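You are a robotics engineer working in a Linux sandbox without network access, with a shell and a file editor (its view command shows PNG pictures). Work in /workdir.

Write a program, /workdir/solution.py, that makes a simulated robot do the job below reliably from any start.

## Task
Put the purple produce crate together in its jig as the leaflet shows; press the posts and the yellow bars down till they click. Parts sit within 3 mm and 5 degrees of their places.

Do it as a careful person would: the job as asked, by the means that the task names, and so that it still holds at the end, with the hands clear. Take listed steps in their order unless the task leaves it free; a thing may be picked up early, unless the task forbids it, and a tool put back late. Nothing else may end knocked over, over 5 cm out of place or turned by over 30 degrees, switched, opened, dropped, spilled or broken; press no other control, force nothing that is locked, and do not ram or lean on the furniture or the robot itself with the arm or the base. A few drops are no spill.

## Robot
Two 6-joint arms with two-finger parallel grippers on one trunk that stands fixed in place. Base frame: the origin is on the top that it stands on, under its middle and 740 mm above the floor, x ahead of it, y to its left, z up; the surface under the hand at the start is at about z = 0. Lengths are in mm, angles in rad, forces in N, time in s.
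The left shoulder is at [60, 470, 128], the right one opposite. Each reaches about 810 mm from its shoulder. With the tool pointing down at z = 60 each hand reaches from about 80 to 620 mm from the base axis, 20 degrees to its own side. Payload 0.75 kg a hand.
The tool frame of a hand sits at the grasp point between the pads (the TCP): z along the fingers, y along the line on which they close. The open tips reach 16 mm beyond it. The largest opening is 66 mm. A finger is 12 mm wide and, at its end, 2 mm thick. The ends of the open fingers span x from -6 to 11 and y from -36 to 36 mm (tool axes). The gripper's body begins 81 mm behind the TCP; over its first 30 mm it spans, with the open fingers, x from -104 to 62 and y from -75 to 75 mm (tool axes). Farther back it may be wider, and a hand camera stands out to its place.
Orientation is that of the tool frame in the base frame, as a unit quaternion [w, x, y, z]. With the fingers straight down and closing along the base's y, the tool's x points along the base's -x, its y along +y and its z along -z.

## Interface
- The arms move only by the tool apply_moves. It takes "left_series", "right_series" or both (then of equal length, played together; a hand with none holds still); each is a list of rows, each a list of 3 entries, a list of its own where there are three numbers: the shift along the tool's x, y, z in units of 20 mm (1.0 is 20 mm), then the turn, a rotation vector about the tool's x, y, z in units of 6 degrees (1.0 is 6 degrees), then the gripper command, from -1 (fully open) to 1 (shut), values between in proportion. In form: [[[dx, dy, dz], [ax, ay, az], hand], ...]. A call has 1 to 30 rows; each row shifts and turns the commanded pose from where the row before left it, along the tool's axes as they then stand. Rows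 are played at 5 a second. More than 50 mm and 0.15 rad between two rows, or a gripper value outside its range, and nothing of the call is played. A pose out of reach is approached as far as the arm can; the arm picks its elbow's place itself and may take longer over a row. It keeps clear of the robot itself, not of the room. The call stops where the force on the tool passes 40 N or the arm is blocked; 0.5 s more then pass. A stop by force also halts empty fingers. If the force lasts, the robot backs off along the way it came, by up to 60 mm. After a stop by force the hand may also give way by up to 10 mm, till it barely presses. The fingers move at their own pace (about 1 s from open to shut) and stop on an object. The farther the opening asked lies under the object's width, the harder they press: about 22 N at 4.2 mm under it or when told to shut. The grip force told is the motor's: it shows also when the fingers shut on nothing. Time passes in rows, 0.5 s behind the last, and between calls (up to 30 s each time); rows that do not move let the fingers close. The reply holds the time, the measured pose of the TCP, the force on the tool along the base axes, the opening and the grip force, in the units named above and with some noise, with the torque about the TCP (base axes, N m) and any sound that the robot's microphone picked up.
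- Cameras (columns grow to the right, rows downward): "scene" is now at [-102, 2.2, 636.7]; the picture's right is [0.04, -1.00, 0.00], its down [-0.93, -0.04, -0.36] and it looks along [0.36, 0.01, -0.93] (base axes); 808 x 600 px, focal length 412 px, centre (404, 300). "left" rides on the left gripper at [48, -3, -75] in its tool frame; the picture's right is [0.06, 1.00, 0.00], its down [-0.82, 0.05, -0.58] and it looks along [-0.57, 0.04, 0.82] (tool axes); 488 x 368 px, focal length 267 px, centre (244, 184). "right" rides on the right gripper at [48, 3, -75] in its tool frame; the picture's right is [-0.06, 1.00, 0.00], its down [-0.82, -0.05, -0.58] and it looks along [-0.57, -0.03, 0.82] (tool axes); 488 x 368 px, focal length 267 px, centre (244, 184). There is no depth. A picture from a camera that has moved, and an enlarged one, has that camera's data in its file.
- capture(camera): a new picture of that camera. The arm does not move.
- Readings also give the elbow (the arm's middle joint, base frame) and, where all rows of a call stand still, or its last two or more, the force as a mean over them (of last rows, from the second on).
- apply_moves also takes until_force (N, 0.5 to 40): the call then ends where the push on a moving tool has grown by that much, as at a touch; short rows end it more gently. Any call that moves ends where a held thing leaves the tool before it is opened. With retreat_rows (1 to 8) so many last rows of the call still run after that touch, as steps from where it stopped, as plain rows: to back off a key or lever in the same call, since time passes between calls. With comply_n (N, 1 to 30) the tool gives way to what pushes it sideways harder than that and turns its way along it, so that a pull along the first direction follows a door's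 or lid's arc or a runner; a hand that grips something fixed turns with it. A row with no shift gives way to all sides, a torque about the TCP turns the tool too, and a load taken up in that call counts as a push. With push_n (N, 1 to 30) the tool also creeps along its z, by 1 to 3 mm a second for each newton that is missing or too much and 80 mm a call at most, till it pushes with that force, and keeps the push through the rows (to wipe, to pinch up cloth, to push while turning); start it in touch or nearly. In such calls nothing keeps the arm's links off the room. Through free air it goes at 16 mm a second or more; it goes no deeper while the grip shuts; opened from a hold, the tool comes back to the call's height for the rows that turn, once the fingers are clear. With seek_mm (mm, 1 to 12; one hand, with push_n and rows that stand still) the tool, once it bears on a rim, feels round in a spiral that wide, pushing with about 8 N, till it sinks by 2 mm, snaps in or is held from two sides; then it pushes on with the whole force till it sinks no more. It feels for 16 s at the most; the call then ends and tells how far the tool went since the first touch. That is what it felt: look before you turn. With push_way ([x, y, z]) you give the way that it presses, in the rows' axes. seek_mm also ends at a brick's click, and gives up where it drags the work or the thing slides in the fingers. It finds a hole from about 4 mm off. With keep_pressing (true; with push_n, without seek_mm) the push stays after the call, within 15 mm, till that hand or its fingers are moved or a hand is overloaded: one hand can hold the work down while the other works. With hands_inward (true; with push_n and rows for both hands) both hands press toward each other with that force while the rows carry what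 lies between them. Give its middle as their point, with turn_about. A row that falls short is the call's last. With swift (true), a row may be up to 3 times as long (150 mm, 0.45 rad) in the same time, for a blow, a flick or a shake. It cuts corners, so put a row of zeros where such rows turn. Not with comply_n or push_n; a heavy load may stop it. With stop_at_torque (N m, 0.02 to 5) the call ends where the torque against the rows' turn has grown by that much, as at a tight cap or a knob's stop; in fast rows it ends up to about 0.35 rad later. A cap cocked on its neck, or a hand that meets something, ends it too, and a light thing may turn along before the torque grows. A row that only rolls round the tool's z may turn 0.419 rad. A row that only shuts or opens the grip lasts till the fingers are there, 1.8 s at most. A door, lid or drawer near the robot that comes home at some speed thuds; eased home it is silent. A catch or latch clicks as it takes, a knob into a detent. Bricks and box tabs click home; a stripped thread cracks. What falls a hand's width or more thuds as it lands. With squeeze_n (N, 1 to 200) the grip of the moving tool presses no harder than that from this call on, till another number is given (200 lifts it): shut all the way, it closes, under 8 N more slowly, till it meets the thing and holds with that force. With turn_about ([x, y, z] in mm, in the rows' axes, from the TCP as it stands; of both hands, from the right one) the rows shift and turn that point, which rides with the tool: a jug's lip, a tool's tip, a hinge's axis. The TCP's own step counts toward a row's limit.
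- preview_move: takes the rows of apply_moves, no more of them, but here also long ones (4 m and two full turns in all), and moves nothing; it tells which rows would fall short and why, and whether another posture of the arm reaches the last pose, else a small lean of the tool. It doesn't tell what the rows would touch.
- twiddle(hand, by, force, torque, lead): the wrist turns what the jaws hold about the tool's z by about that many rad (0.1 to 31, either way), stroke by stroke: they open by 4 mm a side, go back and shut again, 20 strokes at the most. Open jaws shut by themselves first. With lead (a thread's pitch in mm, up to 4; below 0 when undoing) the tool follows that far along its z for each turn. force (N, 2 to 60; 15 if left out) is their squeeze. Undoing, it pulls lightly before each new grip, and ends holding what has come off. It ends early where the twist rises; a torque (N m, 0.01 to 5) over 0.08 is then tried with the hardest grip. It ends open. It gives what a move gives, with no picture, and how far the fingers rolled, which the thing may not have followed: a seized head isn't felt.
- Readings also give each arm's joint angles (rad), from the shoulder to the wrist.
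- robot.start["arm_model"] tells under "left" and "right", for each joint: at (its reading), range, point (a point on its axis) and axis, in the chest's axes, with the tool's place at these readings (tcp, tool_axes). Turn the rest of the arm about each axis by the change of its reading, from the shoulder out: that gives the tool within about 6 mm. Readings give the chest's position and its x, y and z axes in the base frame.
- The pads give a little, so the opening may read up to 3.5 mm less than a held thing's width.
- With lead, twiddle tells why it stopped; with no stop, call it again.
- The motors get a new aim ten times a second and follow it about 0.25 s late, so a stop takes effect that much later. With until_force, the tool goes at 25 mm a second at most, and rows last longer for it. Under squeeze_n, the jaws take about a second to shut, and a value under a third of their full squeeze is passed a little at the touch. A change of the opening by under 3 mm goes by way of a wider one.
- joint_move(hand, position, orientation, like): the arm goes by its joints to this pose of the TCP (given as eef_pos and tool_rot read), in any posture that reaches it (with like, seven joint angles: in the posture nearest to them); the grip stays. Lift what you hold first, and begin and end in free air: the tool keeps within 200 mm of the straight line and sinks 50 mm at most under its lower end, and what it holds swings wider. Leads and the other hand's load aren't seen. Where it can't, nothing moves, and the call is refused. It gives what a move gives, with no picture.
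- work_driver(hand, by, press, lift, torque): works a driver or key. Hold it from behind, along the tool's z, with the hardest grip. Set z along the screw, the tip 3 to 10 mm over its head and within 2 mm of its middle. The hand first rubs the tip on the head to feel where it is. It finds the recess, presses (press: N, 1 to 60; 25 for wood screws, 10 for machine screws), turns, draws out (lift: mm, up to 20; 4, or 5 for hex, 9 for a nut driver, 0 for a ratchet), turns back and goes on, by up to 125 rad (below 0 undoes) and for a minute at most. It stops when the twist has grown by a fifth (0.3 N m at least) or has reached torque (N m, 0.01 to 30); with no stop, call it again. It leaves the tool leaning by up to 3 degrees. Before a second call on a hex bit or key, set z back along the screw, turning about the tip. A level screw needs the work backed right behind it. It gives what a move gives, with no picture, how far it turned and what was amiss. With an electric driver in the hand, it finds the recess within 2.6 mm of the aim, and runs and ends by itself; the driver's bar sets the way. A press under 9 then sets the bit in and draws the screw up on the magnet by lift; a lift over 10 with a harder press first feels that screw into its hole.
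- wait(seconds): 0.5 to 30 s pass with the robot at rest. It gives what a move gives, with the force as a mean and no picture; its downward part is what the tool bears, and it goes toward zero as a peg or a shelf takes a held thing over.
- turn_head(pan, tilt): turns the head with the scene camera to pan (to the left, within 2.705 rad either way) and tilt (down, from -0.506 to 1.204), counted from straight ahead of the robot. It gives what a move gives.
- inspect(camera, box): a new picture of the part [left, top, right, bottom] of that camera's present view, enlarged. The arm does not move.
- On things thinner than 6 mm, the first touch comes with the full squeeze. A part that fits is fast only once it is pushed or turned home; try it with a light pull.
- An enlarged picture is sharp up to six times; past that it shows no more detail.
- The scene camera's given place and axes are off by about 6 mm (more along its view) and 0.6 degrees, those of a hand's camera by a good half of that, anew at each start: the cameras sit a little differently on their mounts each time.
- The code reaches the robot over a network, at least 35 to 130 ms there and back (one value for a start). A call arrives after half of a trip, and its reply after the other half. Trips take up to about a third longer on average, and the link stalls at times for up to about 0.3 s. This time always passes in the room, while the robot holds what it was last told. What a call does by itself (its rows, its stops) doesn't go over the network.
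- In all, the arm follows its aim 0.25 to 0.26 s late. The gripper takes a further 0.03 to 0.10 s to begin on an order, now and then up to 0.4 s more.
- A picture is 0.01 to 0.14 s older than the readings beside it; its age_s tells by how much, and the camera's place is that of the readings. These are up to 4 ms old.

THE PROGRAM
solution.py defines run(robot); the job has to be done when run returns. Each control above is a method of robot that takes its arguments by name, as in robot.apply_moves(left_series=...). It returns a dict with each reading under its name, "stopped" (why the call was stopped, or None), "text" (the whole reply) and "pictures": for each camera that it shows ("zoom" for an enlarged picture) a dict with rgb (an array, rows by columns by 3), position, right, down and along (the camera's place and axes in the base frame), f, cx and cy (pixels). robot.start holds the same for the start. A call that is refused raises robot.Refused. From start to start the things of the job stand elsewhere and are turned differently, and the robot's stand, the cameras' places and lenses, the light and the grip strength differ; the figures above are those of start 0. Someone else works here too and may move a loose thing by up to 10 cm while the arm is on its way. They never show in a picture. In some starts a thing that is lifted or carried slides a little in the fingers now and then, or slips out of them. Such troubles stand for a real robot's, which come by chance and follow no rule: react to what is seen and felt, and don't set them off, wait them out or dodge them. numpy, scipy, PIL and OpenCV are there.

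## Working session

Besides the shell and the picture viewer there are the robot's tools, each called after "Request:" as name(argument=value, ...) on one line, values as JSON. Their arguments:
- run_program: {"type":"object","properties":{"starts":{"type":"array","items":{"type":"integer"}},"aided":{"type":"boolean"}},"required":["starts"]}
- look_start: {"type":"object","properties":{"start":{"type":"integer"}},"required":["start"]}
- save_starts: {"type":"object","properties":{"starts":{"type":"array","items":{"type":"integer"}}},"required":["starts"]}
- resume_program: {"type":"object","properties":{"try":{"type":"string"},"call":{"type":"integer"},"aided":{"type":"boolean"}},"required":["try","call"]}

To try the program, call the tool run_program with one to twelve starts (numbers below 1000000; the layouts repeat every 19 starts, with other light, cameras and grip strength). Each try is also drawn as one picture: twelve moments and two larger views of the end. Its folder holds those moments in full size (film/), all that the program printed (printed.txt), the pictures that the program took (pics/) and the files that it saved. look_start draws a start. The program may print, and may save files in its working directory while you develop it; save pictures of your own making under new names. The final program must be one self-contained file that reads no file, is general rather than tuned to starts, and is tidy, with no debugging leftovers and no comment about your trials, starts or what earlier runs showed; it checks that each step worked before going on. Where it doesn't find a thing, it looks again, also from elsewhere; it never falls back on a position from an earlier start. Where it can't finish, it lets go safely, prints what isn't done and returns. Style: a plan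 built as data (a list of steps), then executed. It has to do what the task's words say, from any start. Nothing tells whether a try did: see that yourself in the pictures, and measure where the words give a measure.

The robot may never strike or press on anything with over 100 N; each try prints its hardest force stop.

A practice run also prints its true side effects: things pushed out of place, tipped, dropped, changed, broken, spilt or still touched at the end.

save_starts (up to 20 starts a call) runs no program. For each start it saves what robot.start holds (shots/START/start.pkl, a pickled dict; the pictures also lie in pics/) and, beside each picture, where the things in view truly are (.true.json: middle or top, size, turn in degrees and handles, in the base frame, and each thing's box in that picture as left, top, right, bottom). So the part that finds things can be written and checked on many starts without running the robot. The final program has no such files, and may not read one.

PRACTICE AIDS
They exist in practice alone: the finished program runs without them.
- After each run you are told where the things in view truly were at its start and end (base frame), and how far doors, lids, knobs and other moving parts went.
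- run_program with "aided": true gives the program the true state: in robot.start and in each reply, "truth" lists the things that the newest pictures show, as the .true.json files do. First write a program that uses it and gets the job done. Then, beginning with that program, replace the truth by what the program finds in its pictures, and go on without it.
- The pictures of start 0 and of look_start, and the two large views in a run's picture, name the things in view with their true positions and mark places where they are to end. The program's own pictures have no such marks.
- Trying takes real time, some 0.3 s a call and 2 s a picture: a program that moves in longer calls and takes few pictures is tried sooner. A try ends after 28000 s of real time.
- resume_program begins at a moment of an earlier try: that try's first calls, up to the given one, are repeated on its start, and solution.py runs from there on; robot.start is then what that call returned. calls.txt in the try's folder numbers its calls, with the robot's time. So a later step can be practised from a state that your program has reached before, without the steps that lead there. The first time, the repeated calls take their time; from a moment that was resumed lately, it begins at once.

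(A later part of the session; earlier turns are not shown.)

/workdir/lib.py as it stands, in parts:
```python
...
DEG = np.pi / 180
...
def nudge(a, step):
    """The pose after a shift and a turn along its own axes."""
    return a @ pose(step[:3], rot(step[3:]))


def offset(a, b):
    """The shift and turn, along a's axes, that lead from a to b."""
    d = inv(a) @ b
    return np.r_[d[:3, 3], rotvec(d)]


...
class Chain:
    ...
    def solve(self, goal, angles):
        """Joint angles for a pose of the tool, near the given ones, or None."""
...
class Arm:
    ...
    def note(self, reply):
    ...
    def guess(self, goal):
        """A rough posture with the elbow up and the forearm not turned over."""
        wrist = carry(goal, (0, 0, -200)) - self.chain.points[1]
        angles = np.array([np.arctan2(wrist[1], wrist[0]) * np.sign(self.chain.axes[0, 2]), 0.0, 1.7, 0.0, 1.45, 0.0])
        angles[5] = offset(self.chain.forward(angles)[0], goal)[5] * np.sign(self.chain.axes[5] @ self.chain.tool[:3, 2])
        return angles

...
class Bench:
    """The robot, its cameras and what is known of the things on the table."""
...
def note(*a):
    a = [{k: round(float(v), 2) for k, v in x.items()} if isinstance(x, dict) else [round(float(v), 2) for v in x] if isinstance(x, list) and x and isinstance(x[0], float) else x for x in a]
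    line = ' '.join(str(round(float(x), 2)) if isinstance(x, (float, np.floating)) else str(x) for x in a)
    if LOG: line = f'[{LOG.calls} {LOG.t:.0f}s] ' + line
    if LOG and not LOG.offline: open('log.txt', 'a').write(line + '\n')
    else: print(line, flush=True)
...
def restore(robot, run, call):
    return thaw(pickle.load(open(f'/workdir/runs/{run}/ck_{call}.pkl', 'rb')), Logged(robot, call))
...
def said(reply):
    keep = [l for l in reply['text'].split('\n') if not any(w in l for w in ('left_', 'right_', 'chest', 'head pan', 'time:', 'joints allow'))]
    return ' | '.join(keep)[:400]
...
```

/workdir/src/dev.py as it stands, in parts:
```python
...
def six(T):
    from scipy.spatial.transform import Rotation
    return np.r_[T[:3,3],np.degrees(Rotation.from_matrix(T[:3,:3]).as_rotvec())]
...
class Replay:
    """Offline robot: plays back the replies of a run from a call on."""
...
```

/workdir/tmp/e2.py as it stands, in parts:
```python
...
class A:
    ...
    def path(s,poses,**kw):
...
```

```bash
cd /workdir; ls runs; cat runs/010*/log.txt | cut -c1-220
```

```text
002_start0
003_start0
004_start0
004_start4
005_start0
006_start0
007_start0
008_start0
009_start0
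009_start18
010_start0
[178 0s] find_holder stand [0.81, 0.35, 0.81, 0.34, 0.81, 0.35, 0.57, 0.33] [224.03 325.59  -0.04  -0.     0.01  12.91]
[178 0s] choose long wall 2 [(0, 0), (0, 15), (0, 25), (0, 35), (20, 0), (20, 15), (20, 25), (20, 35)] [5.61, 2.22, 5.19, 13.0, 4.54, 2.48, 5.76, 9.33]
[181 334s] aim_at long wall 2 {'long wall 2': 0.92, 'short wall 1': 0.28, 'short wall 2': 0.91, 'long wall 1': 0.72} tool [ 0.99  1.01  0.6  -0.47 -0.02 -0.05] part [ 0.03  0.18  0.   -0.29  0.04 -0.17]
[182 336s]    glide [ 3.79 -0.95  3.16] [ 0.73  1.2  -0.3 ] [0 1 1 0 0 0] [  0.59   4.62  -6.14 -21.75  -0.03   0.8 ] [ 0.8 -0.7  2.9]
[183 338s]    glide [ 2.46 -0.52  0.98] [ 0.31  0.61 -0.03] [8 1 1 0 0 0] [  1.53   5.65  -4.65 -21.57  -3.23   1.79] [ 1.2 -1.   2.6]
[184 338s] aim_at long wall 2 {'long wall 2': 0.9, 'short wall 1': 0.0, 'short wall 2': 0.99, 'long wall 1': 0.88} tool [ 0.29  0.27 -0.19 -0.05 -0.06 -0.  ] part [-0.    0.05 -0.01 -0.08  0.09  0.06]
[185 340s]    settle [ 2.51 -4.14  0.51] [ 1.24  0.76 -0.55] [1 1 1 1 0 0] [  3.55   4.49  -4.4  -18.79   0.41  -1.83]
[186 342s]    settle [ 1.1  -0.82  1.47] [0.49 0.31 0.3 ] [1 1 1 1 0 0] [  5.79   4.88  -9.36 -20.89   4.43   9.34]
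[187 344s] gripped long wall 2 9.5 miss [ 1.21 -0.81  1.69  0.4   0.29  0.17]
[188 346s]    glide [1.82 3.31 2.96] [ 0.05 -0.17 -0.09] [1 0 0 8 1 1] [ 10.55  -3.62 -27.28 -17.48   8.68   8.05] [ 0.2 -0.2 -4.5]
[189 348s] == checkpoint wall in hand
[193 354s] measure long wall 2 {'floor': 0.84, 'post 1': 0.88, 'post 2': 0.0, 'post 3': 0.86, 'post 4': 0.0, 'long wall 2': 0.92} 
      at [ 5.66 -0.74 26.01  0.39 -0.21  0.52] hold [ 0.51 -0.13 -0.02 -0.14 -0.    0.11] tool [ 0.1   0.09  0.5   0.16  0.08 -0.03] floor [ 0.41 -0.58  0.01]
[194 356s]    settle [ 1.16 -2.86 -2.35] [ 0.29 -0.06 -0.62] [1 1 1 1 0 0] [  9.96  -0.71  10.6  -11.07  -8.25  -7.41]
[195 359s]    settle [ 0.65 -0.64 -0.41] [ 0.35  0.25 -0.13] [1 1 1 1 0 0] [ 7.85  5.24 -0.1  -8.83  3.11 -8.26]
[196 361s]    settle [-2.43 -1.45  1.14] [ 0.02 -0.1  -0.1 ] [1 1 1 1 0 0] [ 12.78   5.49  -6.64 -10.94   3.77  -2.66]
[196 361s] == checkpoint dipped
[198 361s] measure long wall 2 {'floor': 0.86, 'post 1': 0.88, 'post 2': 0.0, 'post 3': 0.85, 'post 4': 0.88, 'long wall 2': 0.53} 
      at [ 2.54 -1.4  -3.    0.14 -0.01 -0.15] hold [ 0.38 -0.13 -0.83  0.12  0.1  -0.31] tool [-0.19  0.16  0.4  -0.   -0.01 -0.08] floor [ 0.02 -0.05  0.01]
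[199 363s]    glide [-0.46 -0.54  1.55] [-0.1  -0.15 -0.32] [1 8 1 8 0 1] [ 11.38   2.09  -0.75 -11.63   0.67   1.94] [ 1.7 -1.1  2.1]
[199 363s] dipped 7 [ 0.27 -0.28 -1.62  0.18 -0.15  0.28]
[200 364s]    glide [ 1.   -0.17  2.98] [ 0.07 -0.27 -0.12] [8 0 1 0 8 0] [  8.32 -19.28   5.24 -12.19   0.38 -10.52] [ 4.7 -7.9  1.4]
[200 364s] dipped 8 [-1.32 -0.25 -2.62 -0.03 -0.27  0.13]
[201 365s]    glide [ 0.6   0.41 -0.51] [ 0.19 -0.03  0.06] [1 1 0 0 1 1] [  7.62   4.07 -15.95 -12.47   4.     3.  ] [-2.9  7.1 -3.7]
[201 365s] dipped 14 [-0.39  0.11  0.64 -0.2  -0.04 -0.01]
[202 368s]    glide [-0.22 -0.15  0.65] [ 0.14 -0.21 -0.08] [8 1 1 8 0 8] [ 6.29  2.27  0.1  -8.07 -0.44 -0.93] [ 0.6 -0.1  1.4]
[202 368s] dipped 30 [ 0.37 -0.33 -0.69 -0.11 -0.21  0.12]
[204 368s] measure long wall 2 {'floor': 0.83, 'post 1': 0.83, 'post 2': 0.0, 'post 3': 0.83, 'post 4': 0.0, 'long wall 2': 0.77} 
      at [-0.05 -0.18 -4.51 -0.07 -0.14  0.16] hold [-0.03 -0.07 -3.06 -0.16 -0.03  0.07] tool [-0.07 -0.03  0.77 -0.19  0.11 -0.06] floor [-0.06  0.06  0.03]
[205 372s]    glide [ 0.81 -0.28 -1.92] [ 0.14 -0.03  0.09] [8 1 1 1 0 0] [ 5.53  5.01  4.6  -7.54 -4.77 -6.22] [ 1.2 -1.2  3.9]
[205 372s] wall down [-0.24 -0.52  0.07 -0.16 -0.03 -0.05]
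[207 375s]    glide [-1.24 -1.    4.73] [-0.1  -0.61 -0.13] [8 0 0 0 1 1] [  5.31 -21.46 -14.92 -12.89   2.71   3.51] [ 0.2 -0.1 -4.2]
[210 382s] inspect long wall 2 {'floor': 0.88, 'post 1': 0.79, 'post 2': 0.0, 'post 3': 0.75, 'post 4': 0.0, 'long wall 2': 0.82} [-0.49 -1.28 -0.65 -0.31  0.06  0.02]
[210 382s] == checkpoint 
[212 382s] find_holder stand [0.8, 0.36, 0.8, 0.36, 0.8, 0.36, 0.8, 0.36] [223.88 325.46  -0.03   0.     0.    12.91]
[212 382s] choose long wall 1 [(0, 0), (0, 15), (0, 25), (0, 35), (20, 0), (20, 15), (20, 25), (20, 35)] [2.31, 4.33, 7.49, 14.36, 4.22, 4.88, 8.02, 10.46]
[215 393s] aim_at long wall 1 {'short wall 1': 0.77, 'short wall 2': 0.69, 'long wall 1': 0.91} tool [ 0.17 -0.29 -1.22 -0.08 -0.03  0.05] part [-0.05  0.11 -0.02 -0.17  0.07 -0.01]
[216 394s]    glide [ 0.29 -0.33  0.87] [ 0.37 -0.02 -0.57] [0 1 1 0 0 8] [ -0.38   6.77  -6.07 -18.58   8.54   0.62] [ 1.6 -0.3  3.6]
[217 396s]    glide [ 1.22 -0.22 -0.87] [0.18 0.29 0.09] [8 1 1 0 0 0] [ -0.09   8.46  -2.79 -23.09   0.23  -0.18] [ 0.  -0.8  2.7]
[218 396s] aim_at long wall 1 {'short wall 1': 0.88, 'short wall 2': 0.83, 'long wall 1': 0.87} tool [ 0.57 -0.12 -0.36 -0.04 -0.03  0.07] part [ 0.    0.04 -0.03 -0.07  0.1   0.  ]
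[219 399s]    settle [ 2.86 -2.03  0.03] [0.4  0.33 0.07] [1 1 1 1 0 1] [  2.47   8.94  -5.16 -20.95   4.     2.15]
[220 401s]    settle [-0.01 -1.74  0.45] [-0.02  0.03  0.31] [1 1 1 1 0 1] [ -0.     2.09  -1.51 -18.37   5.91   3.65]
[221 402s] gripped long wall 1 9.4 miss [ 0.08 -1.61  0.87 -0.04  0.15  0.32]
[222 404s]    glide [ 0.82  1.28 -0.67] [ 0.42 -0.4  -0.47] [1 0 0 8 1 8] [  2.58  -2.02 -24.3  -18.89   7.88  -2.42] [-0.7  2.5 -4.8]
[223 406s] == checkpoint wall in hand
[227 411s] measure long wall 1 {'floor': 0.79, 'post 1': 0.94, 'post 2': 0.85, 'post 3': 0.33, 'post 4': 0.84, 'long wall 2': 0.59, 'long wall 1': 0.82} 
      at [-1.39  2.4  27.58  1.01  0.61  0.66] hold [-0.42  0.64  0.49  1.44  0.4  -0.05] tool [-0.09  0.89  0.64  0.15 -0.13 -0.04] floor [ 0.19  0.04 -0.01]
[228 414s]    settle [1.36 6.38 1.89] [-0.77  0.6  -0.62] [1 0 1 1 0 1] [  7.04 -16.67   2.7   -2.51  -1.61   1.09]
[229 416s]    settle [-2.54  3.01  2.47] [-0.11  0.31 -0.14] [1 0 1 1 0 1] [  9.22 -33.97  24.51  -4.08  -8.79   3.62]
[230 418s]    settle [-0.68  0.56  2.6 ] [ 0.04  0.16 -0.  ] [1 0 1 1 0 1] [  8.49 -28.75  11.24  -5.91  -1.02   3.73]
[230 418s] == checkpoint dipped
[232 418s] measure long wall 1 {'floor': 0.79, 'post 1': 0.94, 'post 2': 0.85, 'post 3': 0.0, 'post 4': 0.87, 'long wall 2': 0.6, 'long wall 1': 0.82} 
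      at [ 0.44  0.51 -2.64  0.05  0.41  0.17] hold [ 0.21  0.32 -0.05  0.01  0.25  0.2 ] tool [ 0.44 -0.47 -0.01 -0.08  0.    0.02] floor [-0.03 -0.01  0.  ]
[233 420s]    glide [ 0.15 -0.24  1.24] [-0.01  0.17 -0.21] [8 0 1 8 0 8] [  7.81 -26.67   8.99  -5.38  -2.    -0.43] [  2.7 -12.9   3.3]
[233 420s] dipped 7 [-0.4  -0.26 -1.24  0.01  0.17  0.2 ]
[234 421s]    glide [-1.1   0.78 -2.21] [-0.21 -0.04 -0.24] [8 1 0 8 0 8] [  7.76  -1.55  -1.86  -1.94 -13.44  -4.26] [-1.   9.1 -1.8]
[234 421s] dipped 8 [ 1.15  1.15  2.19  0.2  -0.04  0.25]
[235 423s]    glide [-0.83  0.95  0.06] [-0.06  0.12 -0.38] [0 0 1 1 0 0] [ -0.12 -31.77  21.13  -4.39  -8.07  -7.96] [  2.  -11.    1.9]
[235 423s] dipped 14 [ 0.65  1.04 -0.08  0.06  0.13  0.38]
[236 425s]    glide [-0.82  0.81 -1.82] [-0.11 -0.24 -0.47] [8 0 1 8 0 0] [  0.94 -26.19  18.57  -3.16  -4.75  -9.75] [  2.9 -12.5   3.4]
[236 425s] dipped 30 [ 1.18  1.02  1.81  0.11 -0.23  0.48]
[238 425s] measure long wall 1 {'floor': 0.85, 'post 1': 0.97, 'post 2': 0.88, 'post 3': 0.0, 'post 4': 0.87, 'long wall 2': 0.69, 'long wall 1': 0.85} 
      at [-0.89  0.22  1.22 -0.56  1.76  0.15] hold [-3.15  0.02 -0.86 -0.69  2.17 -0.43] tool [ 0.06 -1.03 -0.27 -0.04 -0.18  0.04] floor [-0.16  0.67 -0.15]
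[239 430s]    glide [ 0.09  0.81 -3.38] [-0.54 -0.27  0.17] [8 8 1 0 0 0] [ -0.87 -18.97  12.13 -10.96  -3.97  -3.76] [-0.1 -7.9  0.9]
[239 430s] wall down [ 0.18  1.7   1.37  0.54 -0.28 -0.14]
[241 433s]    glide [-3.17  0.6  -7.34] [-0.13 -0.57 -0.08] [8 0 0 8 1 8] [ -0.48 -26.05   4.63  -6.04  -9.04  -4.78] [ 0.2  0.2 -3.9]
[244 438s] inspect long wall 1 {'floor': 0.91, 'post 1': 0.0, 'post 2': 0.83, 'post 3': 0.27, 'post 4': 0.73, 'long wall 2': 0.0, 'long wall 1': 0.93} [ 0.44  1.16 -0.78  0.17 -0.03 -0.04]
[244 438s] == checkpoint 
[246 438s] find_holder stand [0.78, 0.25, 0.29, 0.78, 0.78, 0.26, 0.23, 0.78] [ 242.77  239.25   -0.02   -0.     -0.   -167.04]
[246 438s] choose short wall 2 [(0, 0), (0, 15), (0, 25), (0, 35), (20, 0), (20, 15), (20, 25), (20, 35)] [0.64, 1.51, 2.09, 6.55, 1.28, 2.14, 2.71, 8.21]
[249 448s] aim_at short wall 2 {'short wall 1': 0.61, 'short wall 2': 0.94} tool [ 0.03  0.14 -0.19 -0.01 -0.02 -0.02] part [ 0.01 -0.   -0.01  0.    0.03 -0.07]
[250 449s]    glide [1.15 1.53 2.5 ] [-0.15  0.02  0.09] [1 1 1 0 0 1] [  6.56   7.04   1.49 -18.95   3.38   2.92] [ 0.9 -1.   1.9]
[251 451s]    glide [2.01 0.82 1.48] [-0.27  0.01  0.25] [8 1 1 8 0 8] [  0.57   6.57   0.78 -16.96   1.4    0.28] [ 0.6 -0.3  2.6]
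[252 451s] aim_at short wall 2 {'short wall 1': 0.77, 'short wall 2': 0.89} tool [ 0.05  0.   -0.5   0.07  0.02  0.01] part [ 0.03 -0.08 -0.01  0.12  0.04  0.05]
[253 454s]    settle [ 3.38 -1.08  1.1 ] [0.24 0.75 0.09] [1 1 1 1 0 1] [  4.62   5.07   0.68 -20.61   2.62   7.94]
[254 456s]    settle [-0.06 -0.58 -1.49] [ 0.24  0.05 -0.18] [1 1 1 1 0 1] [  6.36   7.96   4.44 -19.12   0.03   5.62]
[255 457s] gripped short wall 2 8.9 miss [ 0.14 -0.16 -0.66  0.11  0.15 -0.28]
[256 459s]    glide [ 2.45  2.18 -0.7 ] [ 0.52 -0.64 -0.18] [8 0 0 8 1 8] [ -0.79  -6.48 -24.8  -14.08   8.83  -8.02] [-0.2  0.2 -4.4]
[257 461s] == checkpoint wall in hand
[261 464s] measure short wall 2 {'floor': 0.81, 'post 1': 0.92, 'post 2': 0.91, 'post 3': 0.97, 'post 4': 0.0, 'long wall 2': 0.76, 'long wall 1': 0.84, 'short wall 2': 0.88} 
      at [-2.17  3.71 28.74  0.2   0.83  0.84] hold [ 0.13  0.2  -0.    0.09  0.14  0.28] tool [ 0.06  0.4  -0.08  0.12 -0.06 -0.04] floor [ 0.19 -0.05  0.  ]
[262 467s]    settle [-2.    1.45  0.73] [-0.45 -0.25 -0.53] [1 1 1 1 0 0] [  6.5    3.33   4.81 -10.23  -2.4  -10.75]
[263 469s]    settle [-1.09 -0.08 -0.73] [ 0.18 -0.1   0.07] [1 1 1 1 0 0] [  8.77   5.81   4.58 -12.23   0.14  -4.76]
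[264 471s]    settle [-0.84 -1.07 -1.11] [-0.01 -0.23 -0.18] [1 1 1 1 0 0] [  5.87   2.06  12.24  -8.82  -3.52 -11.71]
[264 471s] == checkpoint dipped
[266 471s] measure short wall 2 {'floor': 0.83, 'post 1': 0.86, 'post 2': 0.93, 'post 3': 0.97, 'post 4': 0.0, 'long wall 2': 0.78, 'long wall 1': 0.86, 'short wall 2': 0.86} 
      at [ 0.99 -0.92  0.46 -0.03 -0.25  0.34] hold [ 0.06  0.01 -0.23  0.01  0.06  0.08] tool [ 0.03  0.19  0.42  0.04 -0.09 -0.09] floor [ 0.06 -0.02  0.02]
[267 473s]    glide [ 0.46 -0.17  2.4 ] [-0.12 -0.03 -0.13] [8 8 1 8 0 0] [  3.35   1.17   0.97  -7.48   4.3  -12.64] [ 2.  -1.9  2.9]
[267 473s] dipped 7 [-0.41  0.02 -2.4   0.12 -0.03  0.13]
[268 474s]    glide [ 1.04 -0.06  1.45] [-0.13  0.23  0.35] [8 8 8 0 0 8] [  1.85  -0.21  -2.03 -21.96  -1.16  -7.66] [-0.8  0.6  0.6]
[268 474s] dipped 8 [-1.4   0.14 -1.45  0.13  0.23 -0.35]
[269 476s]    glide [ 0.39 -0.14  0.51] [ 0.03 -0.24  0.08] [1 0 1 0 0 1] [  3.87 -14.91   4.24 -15.77   2.38   4.09] [ 3.8 -6.7  1.9]
[269 476s] dipped 14 [-0.01 -0.19 -0.51 -0.03 -0.24 -0.07]
[270 478s]    glide [-0.65  0.78  0.43] [ 0.02 -0.2  -0.11] [1 8 1 0 0 1] [  7.63 -12.48   3.05 -16.29   1.98   4.38] [ 4.1 -5.7  1.4]
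[270 478s] dipped 30 [ 0.97  0.74 -0.43 -0.02 -0.2   0.11]
[272 478s] measure short wall 2 {'floor': 0.8, 'post 1': 0.79, 'post 2': 0.91, 'post 3': 0.0, 'post 4': 0.0, 'long wall 2': 0.75, 'long wall 1': 0.85, 'short wall 2': 0.89} 
      at [-0.13  0.7  -0.06  0.03 -0.22  0.21] hold [-0.27  0.08  0.36  0.09  0.03 -0.12] tool [ 0.13 -0.21 -0.01  0.04 -0.05 -0.07] floor [ 0.46 -0.15 -0.16]
[273 483s]    glide [ 0.74 -0.28 -1.4 ] [-0.05 -0.37  0.22] [8 1 1 1 0 0] [  2.23   6.61   8.93  -4.18  -4.14 -12.48] [2.9 0.1 8.5]
[273 483s] wall down [-0.15 -0.2  -0.6   0.05 -0.37 -0.22]
[275 486s]    glide [-0.05 -1.1  -0.45] [0.4  0.02 0.06] [8 0 0 8 1 8] [ -3.01 -15.19 -16.19  -8.55   8.64  -9.12] [ 1.3 -0.3 -3.9]
[278 490s] inspect short wall 2 {'floor': 0.73, 'post 1': 0.87, 'post 2': 0.92, 'post 3': 0.0, 'post 4': 0.0, 'long wall 2': 0.78, 'long wall 1': 0.9, 'short wall 2': 0.85} [-0.38  0.51 -0.16  0.3  -0.35 -0.14]
[278 490s] == checkpoint 
[280 490s] find_holder stand [0.8, 0.22, 0.31, 0.8, 0.22, 0.36, 0.28, 0.8] [214.08 367.61  -0.01   0.     0.    13.12]
[280 490s] choose short wall 1 [(42, 45), (42, 35)] [5.43, 4.43]
[283 502s] aim_at short wall 1 {'short wall 1': 0.98} tool [-0.22  0.47 -0.29 -0.08 -0.01  0.06] part [-0.04 -0.08 -0.    0.13 -0.07  0.17]
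[284 503s]    glide [-0.38  3.   -0.51] [-0.28  0.4  -0.66] [0 1 1 0 0 1] [ -7.52  -6.03  12.88 -11.82   0.29 -15.21] [ 1.3 -0.4  2.5]
[285 505s]    glide [-0.82  1.22 -1.81] [-0.44 -0.1  -0.15] [0 1 1 0 0 1] [-11.02   1.98  12.63 -17.17  -0.78  -9.04] [ 0.6 -0.9  2.9]
[286 505s] aim_at short wall 1 {'short wall 1': 0.94} tool [-0.22 -0.08 -0.58  0.01  0.02 -0.  ] part [-0.07  0.02 -0.01 -0.03 -0.08 -0.02]
[287 507s]    settle [-2.17  1.61 -1.16] [-0.74  0.07  0.36] [1 1 1 0 0 1] [ -5.89   1.51   8.9  -12.85   5.16 -13.16]
[288 509s]    settle [-0.56  1.47 -0.5 ] [-0.27  0.04  0.13] [1 1 1 0 0 1] [ -5.62  -1.11  11.6  -11.99   5.84 -12.86]
[289 510s] gripped short wall 1 9.3 miss [-0.77  1.91 -0.71 -0.38  0.26  0.33]
[290 513s]    glide [ 2.08  3.08 -2.17] [-0.42  0.14 -1.55] [8 0 0 1 1 0] [ -8.11 -17.35  -5.12  -6.87   4.89 -30.2 ] [ 1.   0.2 -4.7]
[295 524s] measure short wall 1 {'floor': 0.8, 'post 1': 0.95, 'post 2': 0.0, 'post 3': 0.89, 'post 4': 0.73, 'long wall 2': 0.59, 'long wall 1': 0.61, 'short wall 2': 0.32, 'short wall 1': 0.72} 
      at [-2.39 -0.84 -6.83 -1.33 -0.26 -0.53] hold [ 1.19 -0.56 -1.47 -2.19 -0.3  -0.36] tool [-0.08 -1.34  0.14 -0.32  0.23  0.19] floor [ 0.07  0.06 -0.04]
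[298 531s] hand_over {'floor': 0.77, 'short wall 1': 0.97} [-0.29  0.32  0.04 -0.01 -0.24 -0.05]
[299 534s]    glide [-6.91  0.92 -9.69] [-0.38  2.05 -0.5 ] [1 1 0 0 1 1] [ 19.44  59.53 -69.73 -22.26  44.49  35.19] [-0.4 -4.2 -3.2]
[300 534s] hand_over {'floor': 0.76, 'short wall 1': 0.91} [ 0.06  0.06 -0.1   0.06 -0.01 -0.02]
[301 537s]    glide [ 0.76  1.38 -4.58] [-0.79  1.86 -0.24] [1 1 0 0 0 1] [ 14.03  57.14 -67.7  -15.63  43.62  27.51] [-2.  -4.9 -1.5]
[302 538s] taken 9.1 [ 1.2   0.52 -3.17 -0.67  1.78 -0.38]
[304 542s]    glide [-0.7  -1.22 -0.35] [ 0.17 -0.36 -0.17] [0 0 0 0 1 8] [ -6.36 -18.21  -6.89  -6.28  -0.5  -11.27] [-0.2 -0.6 -3.5]
[305 547s] == checkpoint wall in hand
[309 553s] measure short wall 1 {'floor': 0.81, 'post 1': 0.0, 'post 2': 0.7, 'post 3': 0.87, 'post 4': 0.9, 'long wall 2': 0.79, 'long wall 1': 0.69, 'short wall 2': 0.77, 'short wall 1': 0.81} 
      at [-0.17 -4.85 31.66  2.31 -0.21 -0.07] hold [-0.46  0.35 -0.92  0.06 -0.02 -0.03] tool [ 0.36  0.19  0.63 -0.13  0.02  0.1 ] floor [-0.13 -0.1   0.04]
[310 556s]    settle [-1.3  -9.37  6.35] [ 0.96  1.16 -0.78] [1 1 1 0 0 0] [ 22.05  51.53 -39.82 -10.04  24.39  34.3 ]
[311 558s]    settle [-3.6  -2.19  5.51] [ 0.59  0.32 -0.18] [1 1 1 0 0 0] [ 19.23  43.8  -43.56  -5.27  31.74  38.18]
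[312 560s]    settle [-2.01 -3.12  1.25] [0.25 0.17 0.09] [1 1 1 0 0 0] [ 24.23  47.48 -45.93  -4.38  28.56  38.73]
[312 560s] == checkpoint dipped
[314 560s] measure short wall 1 {'floor': 0.79, 'post 1': 0.0, 'post 2': 0.36, 'post 3': 0.86, 'post 4': 0.86, 'long wall 2': 0.79, 'long wall 1': 0.74, 'short wall 2': 0.6, 'short wall 1': 0.76} 
      at [ 3.31 -1.26 -2.32  0.49 -1.27 -1.12] hold [ 2.39  0.49 -0.5   0.95 -1.58 -1.29] tool [ 0.05  1.7  -0.29  0.21  0.14  0.02] floor [ 0.02 -0.01 -0.  ]
[315 562s]    glide [ 0.33 -0.24  0.07] [-0.1   0.68 -0.11] [1 1 8 1 8 0] [ 24.38  44.45 -46.51   1.22  23.84  36.22] [-1.9 -4.6 -0.2]
[315 562s] dipped 7 [-1.39 -0.06  0.45  0.12  0.68  0.03]
[316 564s]    glide [0.3  0.47 1.97] [0.29 0.42 0.12] [8 8 8 0 0 8] [ 21.77  40.42 -47.82  -9.67  25.75  33.47] [-2.4 -3.8  0.5]
[316 564s] dipped 8 [-2.   -0.1  -1.27 -0.32  0.42  0.06]
[317 565s]    glide [  9.86  -2.16 -11.15] [-1.58 -1.25 -1.08] [1 0 1 0 0 8] [ 22.69  24.71 -41.01 -10.38  29.39  36.43] [5.7 6.4 0.5]
[317 565s] dipped 14 [-0.1   0.95 14.18  1.94 -1.21  0.04]
[318 568s]    glide [-1.58 -0.06  0.95] [-0.06  0.04 -0.07] [1 1 1 0 0 0] [ 23.13  44.85 -42.26  -6.78  32.24  38.51] [ 0.3 -0.3  1.9]
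[318 568s] dipped 30 [ 0.74  0.09 -1.65  0.09  0.04  0.02]
[320 568s] measure short wall 1 {'floor': 0.8, 'post 1': 0.0, 'post 2': 0.0, 'post 3': 0.83, 'post 4': 0.85, 'long wall 2': 0.77, 'long wall 1': 0.75, 'short wall 2': 0.0, 'short wall 1': 0.76} 
      at [ 1.34 -0.13 -2.66  0.18 -0.32  0.1 ] hold [ 0.5   0.24 -0.66  0.03 -0.36  0.12] tool [-0.37 -0.43  0.18 -0.05 -0.   -0.03] floor [0.05 0.14 0.03]
[321 573s]    glide [-1.08  1.91 -0.2 ] [ 0.34  0.23 -0.02] [8 1 1 0 0 0] [ 21.69  35.04 -23.58  -6.25  18.06  31.24] [ 1.1 -3.   6.4]
[321 573s] wall down [ 0.61  1.39 -2.32 -0.27  0.23  0.21]
[323 577s]    glide [  9.48   2.19 -10.36] [-1.71 -1.32 -2.36] [8 0 0 8 1 1] [ 16.72  20.9  -53.32 -11.5   33.98  43.33] [ 0.   0.1 -3.7]
[326 581s] inspect short wall 1 {'floor': 0.72, 'post 1': 0.0, 'post 2': 0.0, 'post 3': 0.9, 'post 4': 0.89, 'long wall 2': 0.75, 'long wall 1': 0.89, 'short wall 2': 0.0, 'short wall 1': 0.86} [-0.36 -0.13 -0.27 -0.35 -
[326 581s] == checkpoint 
[328 581s] find_bar 0.19 [ 117.97 -304.82   -0.     -0.      0.    104.67]
[329 581s] find_bar 0.61 [  18.46 -154.67   -0.     -0.     -0.     75.56]
[329 581s] TROUBLE no bars
```

```bash
cd /workdir; python3 - <<'E'
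import sys; sys.path[:0]=['/workdir','/workdir/src']
from dev import *; from lib import *
r=Replay('010_start0',176)
b=restore(r,'009_start0',176); R=b.arms['right']; c=R.command; print(six(c),six(R.read))
for n in list(range(290,303)):
    name,k,x=r.log[n]
    if name=='apply_moves' and 'right_series' in k:
        for row in k['right_series']:
            c=nudge(c,np.r_[np.array(row[0])*20,np.array(row[1])*6*DEG])
            if n<298: print('    ',c[:3,3],R.chain.solve(c,R.chain.solve(c,R.guess(c))))
        R.note(x); print(n,len(k['right_series']),x['time'],offset(c,R.read)*[1,1,1,57,57,57],x['right_joint angles'],said(x))
E
```

```text
[ 252.48 -426.98  261.15   -1.1  -179.02   -2.59] [ 249.1  -428.3   255.3    -1.43 -178.22   -4.28]
     [ 250.02 -415.58  260.76] [ 0.23 -0.51  1.94  0.05  1.73  0.31]
     [ 247.56 -404.17  260.38] [ 0.27 -0.5   1.94  0.07  1.74  0.41]
     [ 245.1  -392.77  259.99] [ 0.31 -0.49  1.93  0.08  1.74  0.51]
     [ 242.65 -381.36  259.61] [ 0.35 -0.48  1.93  0.1   1.75  0.61]
     [ 240.19 -369.96  259.23] [ 0.39 -0.46  1.92  0.12  1.75  0.7 ]
     [ 237.73 -358.55  258.84] [ 0.43 -0.44  1.91  0.14  1.75  0.8 ]
     [ 235.27 -347.15  258.46] [ 0.47 -0.42  1.9   0.15  1.75  0.9 ]
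     [ 233.02 -333.48  258.96] [ 0.51 -0.41  1.89  0.18  1.74  1.  ]
     [ 230.77 -319.82  259.46] [ 0.55 -0.4   1.88  0.2   1.72  1.11]
     [ 228.51 -306.15  259.97] [ 0.58 -0.39  1.87  0.23  1.71  1.21]
     [ 226.26 -292.49  260.47] [ 0.61 -0.37  1.86  0.25  1.69  1.31]
     [ 224.01 -278.82  260.97] [ 0.65 -0.35  1.85  0.28  1.67  1.4 ]
     [ 221.75 -265.15  261.48] [ 0.68 -0.33  1.83  0.3   1.66  1.5 ]
     [ 219.49 -251.36  261.83] [ 0.71 -0.32  1.83  0.31  1.62  1.59]
     [ 217.23 -237.57  262.19] [ 0.75 -0.32  1.82  0.32  1.58  1.69]
     [ 214.97 -223.78  262.55] [ 0.78 -0.31  1.81  0.33  1.54  1.78]
     [ 212.71 -209.98  262.9 ] [ 0.81 -0.29  1.81  0.35  1.5   1.87]
     [ 210.45 -196.19  263.26] [ 0.84 -0.28  1.8   0.36  1.46  1.96]
     [ 208.19 -182.4   263.61] [ 0.87 -0.27  1.79  0.37  1.42  2.05]
     [ 206.04 -168.54  263.74] [ 0.92 -0.26  1.78  0.35  1.37  2.16]
     [ 203.89 -154.67  263.87] [ 0.96 -0.24  1.78  0.33  1.32  2.26]
     [ 201.73 -140.81  264.  ] [ 1.   -0.23  1.77  0.31  1.27  2.36]
     [ 199.58 -126.95  264.13] [ 1.04 -0.22  1.76  0.29  1.22  2.46]
     [ 197.43 -113.09  264.26] [ 1.08 -0.2   1.75  0.27  1.17  2.55]
     [195.27 -99.22 264.39] [ 1.11 -0.19  1.75  0.25  1.12  2.65]
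296 25 530.0 [-8.85 -0.35 -7.64 -0.14  1.97 -0.37] [1.086, -0.239, 0.0, 1.801, 0.278, 1.089, 2.606] 
     [195.47 -88.81 266.2 ] [ 1.12 -0.16  1.71  0.24  1.12  2.66]
     [195.68 -78.39 268.  ] [ 1.14 -0.12  1.67  0.23  1.13  2.68]
     [195.88 -67.98 269.8 ] [ 1.15 -0.09  1.63  0.23  1.13  2.7 ]
     [196.08 -57.56 271.61] [ 1.16 -0.06  1.58  0.22  1.14  2.71]
297 4 531.4 [-9.06 -1.06 -8.64 -0.47  2.07 -0.35] [1.147, -0.119, 0.0, 1.653, 0.237, 1.1, 2.683] 
299 7 533.5 [-9.1   0.77 -9.06 -0.46  2.25 -0.36] [1.147, -0.098, 0.0, 1.655, 0.244, 1.075, 2.674] 
301 13 536.8 [-8.29  0.75 -9.56 -0.57  2.01 -0.29] [1.18, -0.012, 0.0, 1.656, 0.225, 0.981, 2.702] 
302 1 538.0 [-7.86 -0.07 -8.15 -0.46  1.93 -0.43] [1.182, -0.009, 0.0, 1.656, 0.225, 0.979, 2.702] 
```

View /workdir/runs/010_start0/film.png

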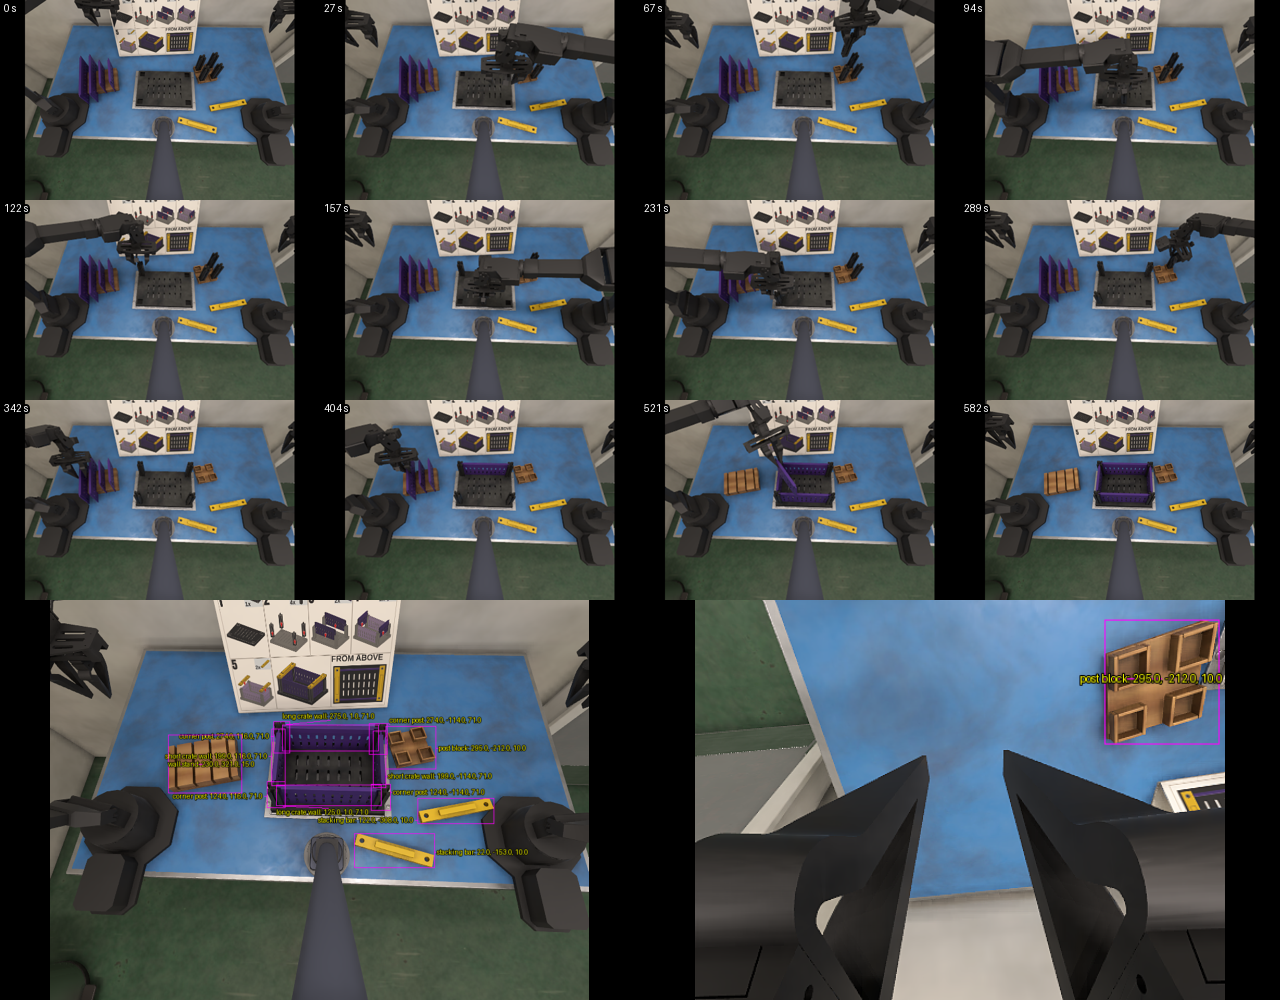

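```bash
cd /workdir; python3 - <<'E'
import sys; sys.path[:0]=['/workdir','/workdir/src']
from dev import *; from lib import *
r9=Replay('009_start0'); r=Replay('010_start0',176)
for x in (r9.log[171][2],r9.log[172][2],r9.log[175][2],r.log[179][2],r.log[294-1][2] if 'time' in r.log[293][2] else r.log[291][2]):
    print(x['time'],x['right_eef_pos'],x['right_tool_rot'],x['left_eef_pos'])
# command tracking over the whole of 009
b=Bench(r9)
for side in ('right','left'):
  R=b.arms[side]; c=R.command
  for n in sorted(r9.log):
    name,k,x=r9.log[n]
    if name=='apply_moves' and side+'_series' in k:
        for row in k[side+'_series']:
            c=nudge(c,np.r_[np.array(row[0])*20,np.array(row[1])*6*DEG])
        R.note(x)
        if x['stopped']: c=R.read; print('  stop')
        elif abs(abs(c[1,3])-430)<12 and c[2,3]>245: print(side,n,c[:3,3],1000*(R.chain.solve(c,R.angles)-R.angles))
E
```

```text
311.6 [127.0, -119.1, 91.7] [-0.011, 0.018, 1.0, 0.001] [251.3, 423.5, 260.3]
312.6 [127.4, -119.2, 91.7] [-0.01, 0.017, 1.0, 0.001] [251.3, 423.5, 260.3]
319.3 [249.1, -428.3, 255.3] [-0.015, 0.008, 1.0, 0.024] [251.3, 423.5, 260.3]
333.0 [249.1, -435.5, 248.8] [-0.008, 0.007, 0.999, 0.041] [216.6, 378.6, 184.1]
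523.8 [250.1, -436.0, 249.7] [-0.008, 0.007, 0.999, 0.042] [200.0, 56.4, 236.1]
right 4 [ 252.7 -430.   260. ] [-0.85 -8.68 -5.71  3.44  1.41 -2.38]
right 22 [ 251.63 -428.69  261.48] [  3.31 -14.41 -18.68   3.29  12.95   3.34]
right 52 [ 252.46 -427.56  261.3 ] [-10.19 -10.64 -17.18   0.67   0.09 -12.37]
right 98 [ 251.98 -427.37  261.22] [-16.45  -9.33 -26.2    3.62   5.54 -23.17]
   said the right tool went since the first touch: [0.1, -0.2, -0.8] | heard: snap | stopped in row 3 (right hand): it sank and bears again, or is held from two sides; the commanded pose is now the measured one
  stop
right 150 [ 252.92 -427.4   261.27] [  2.23   5.14 -11.08 -12.86   7.4   -2.57]
   said the right tool went since the first touch: [0.5, -0.3, -0.9] | heard: snap | stopped in row 3 (right hand): it sank and bears again, or is held from two sides; the commanded pose is now the measured one
  stop
right 175 [ 252.48 -426.98  261.15] [ 24.91   8.16 -25.82 -21.     7.17  18.72]
left 2 [252.7 430.  260. ] [ -3.24 -14.64   2.72   2.28   3.27  -2.93]
left 30 [252.46 424.43 260.47] [  5.56  -7.62 -16.98   0.04   2.13   1.39]
   said the left tool went since the first touch: [0.3, 0.3, -0.8] | heard: snap | stopped in row 3 (left hand): it sank and bears again, or is held from two sides; the commanded pose is now the measured one
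  stop
left 75 [253.97 423.58 261.68] [ 21.59   1.66  -0.41 -13.72   1.86  20.94]
   said the left tool went since the first touch: [0.5, 0.3, -0.8] | heard: snap | stopped in row 3 (left hand): it sank and bears again, or is held from two sides; the commanded pose is now the measured one
  stop
left 125 [253.39 423.56 261.85] [ 13.71   7.44 -20.18 -18.43   2.08   9.51]
```

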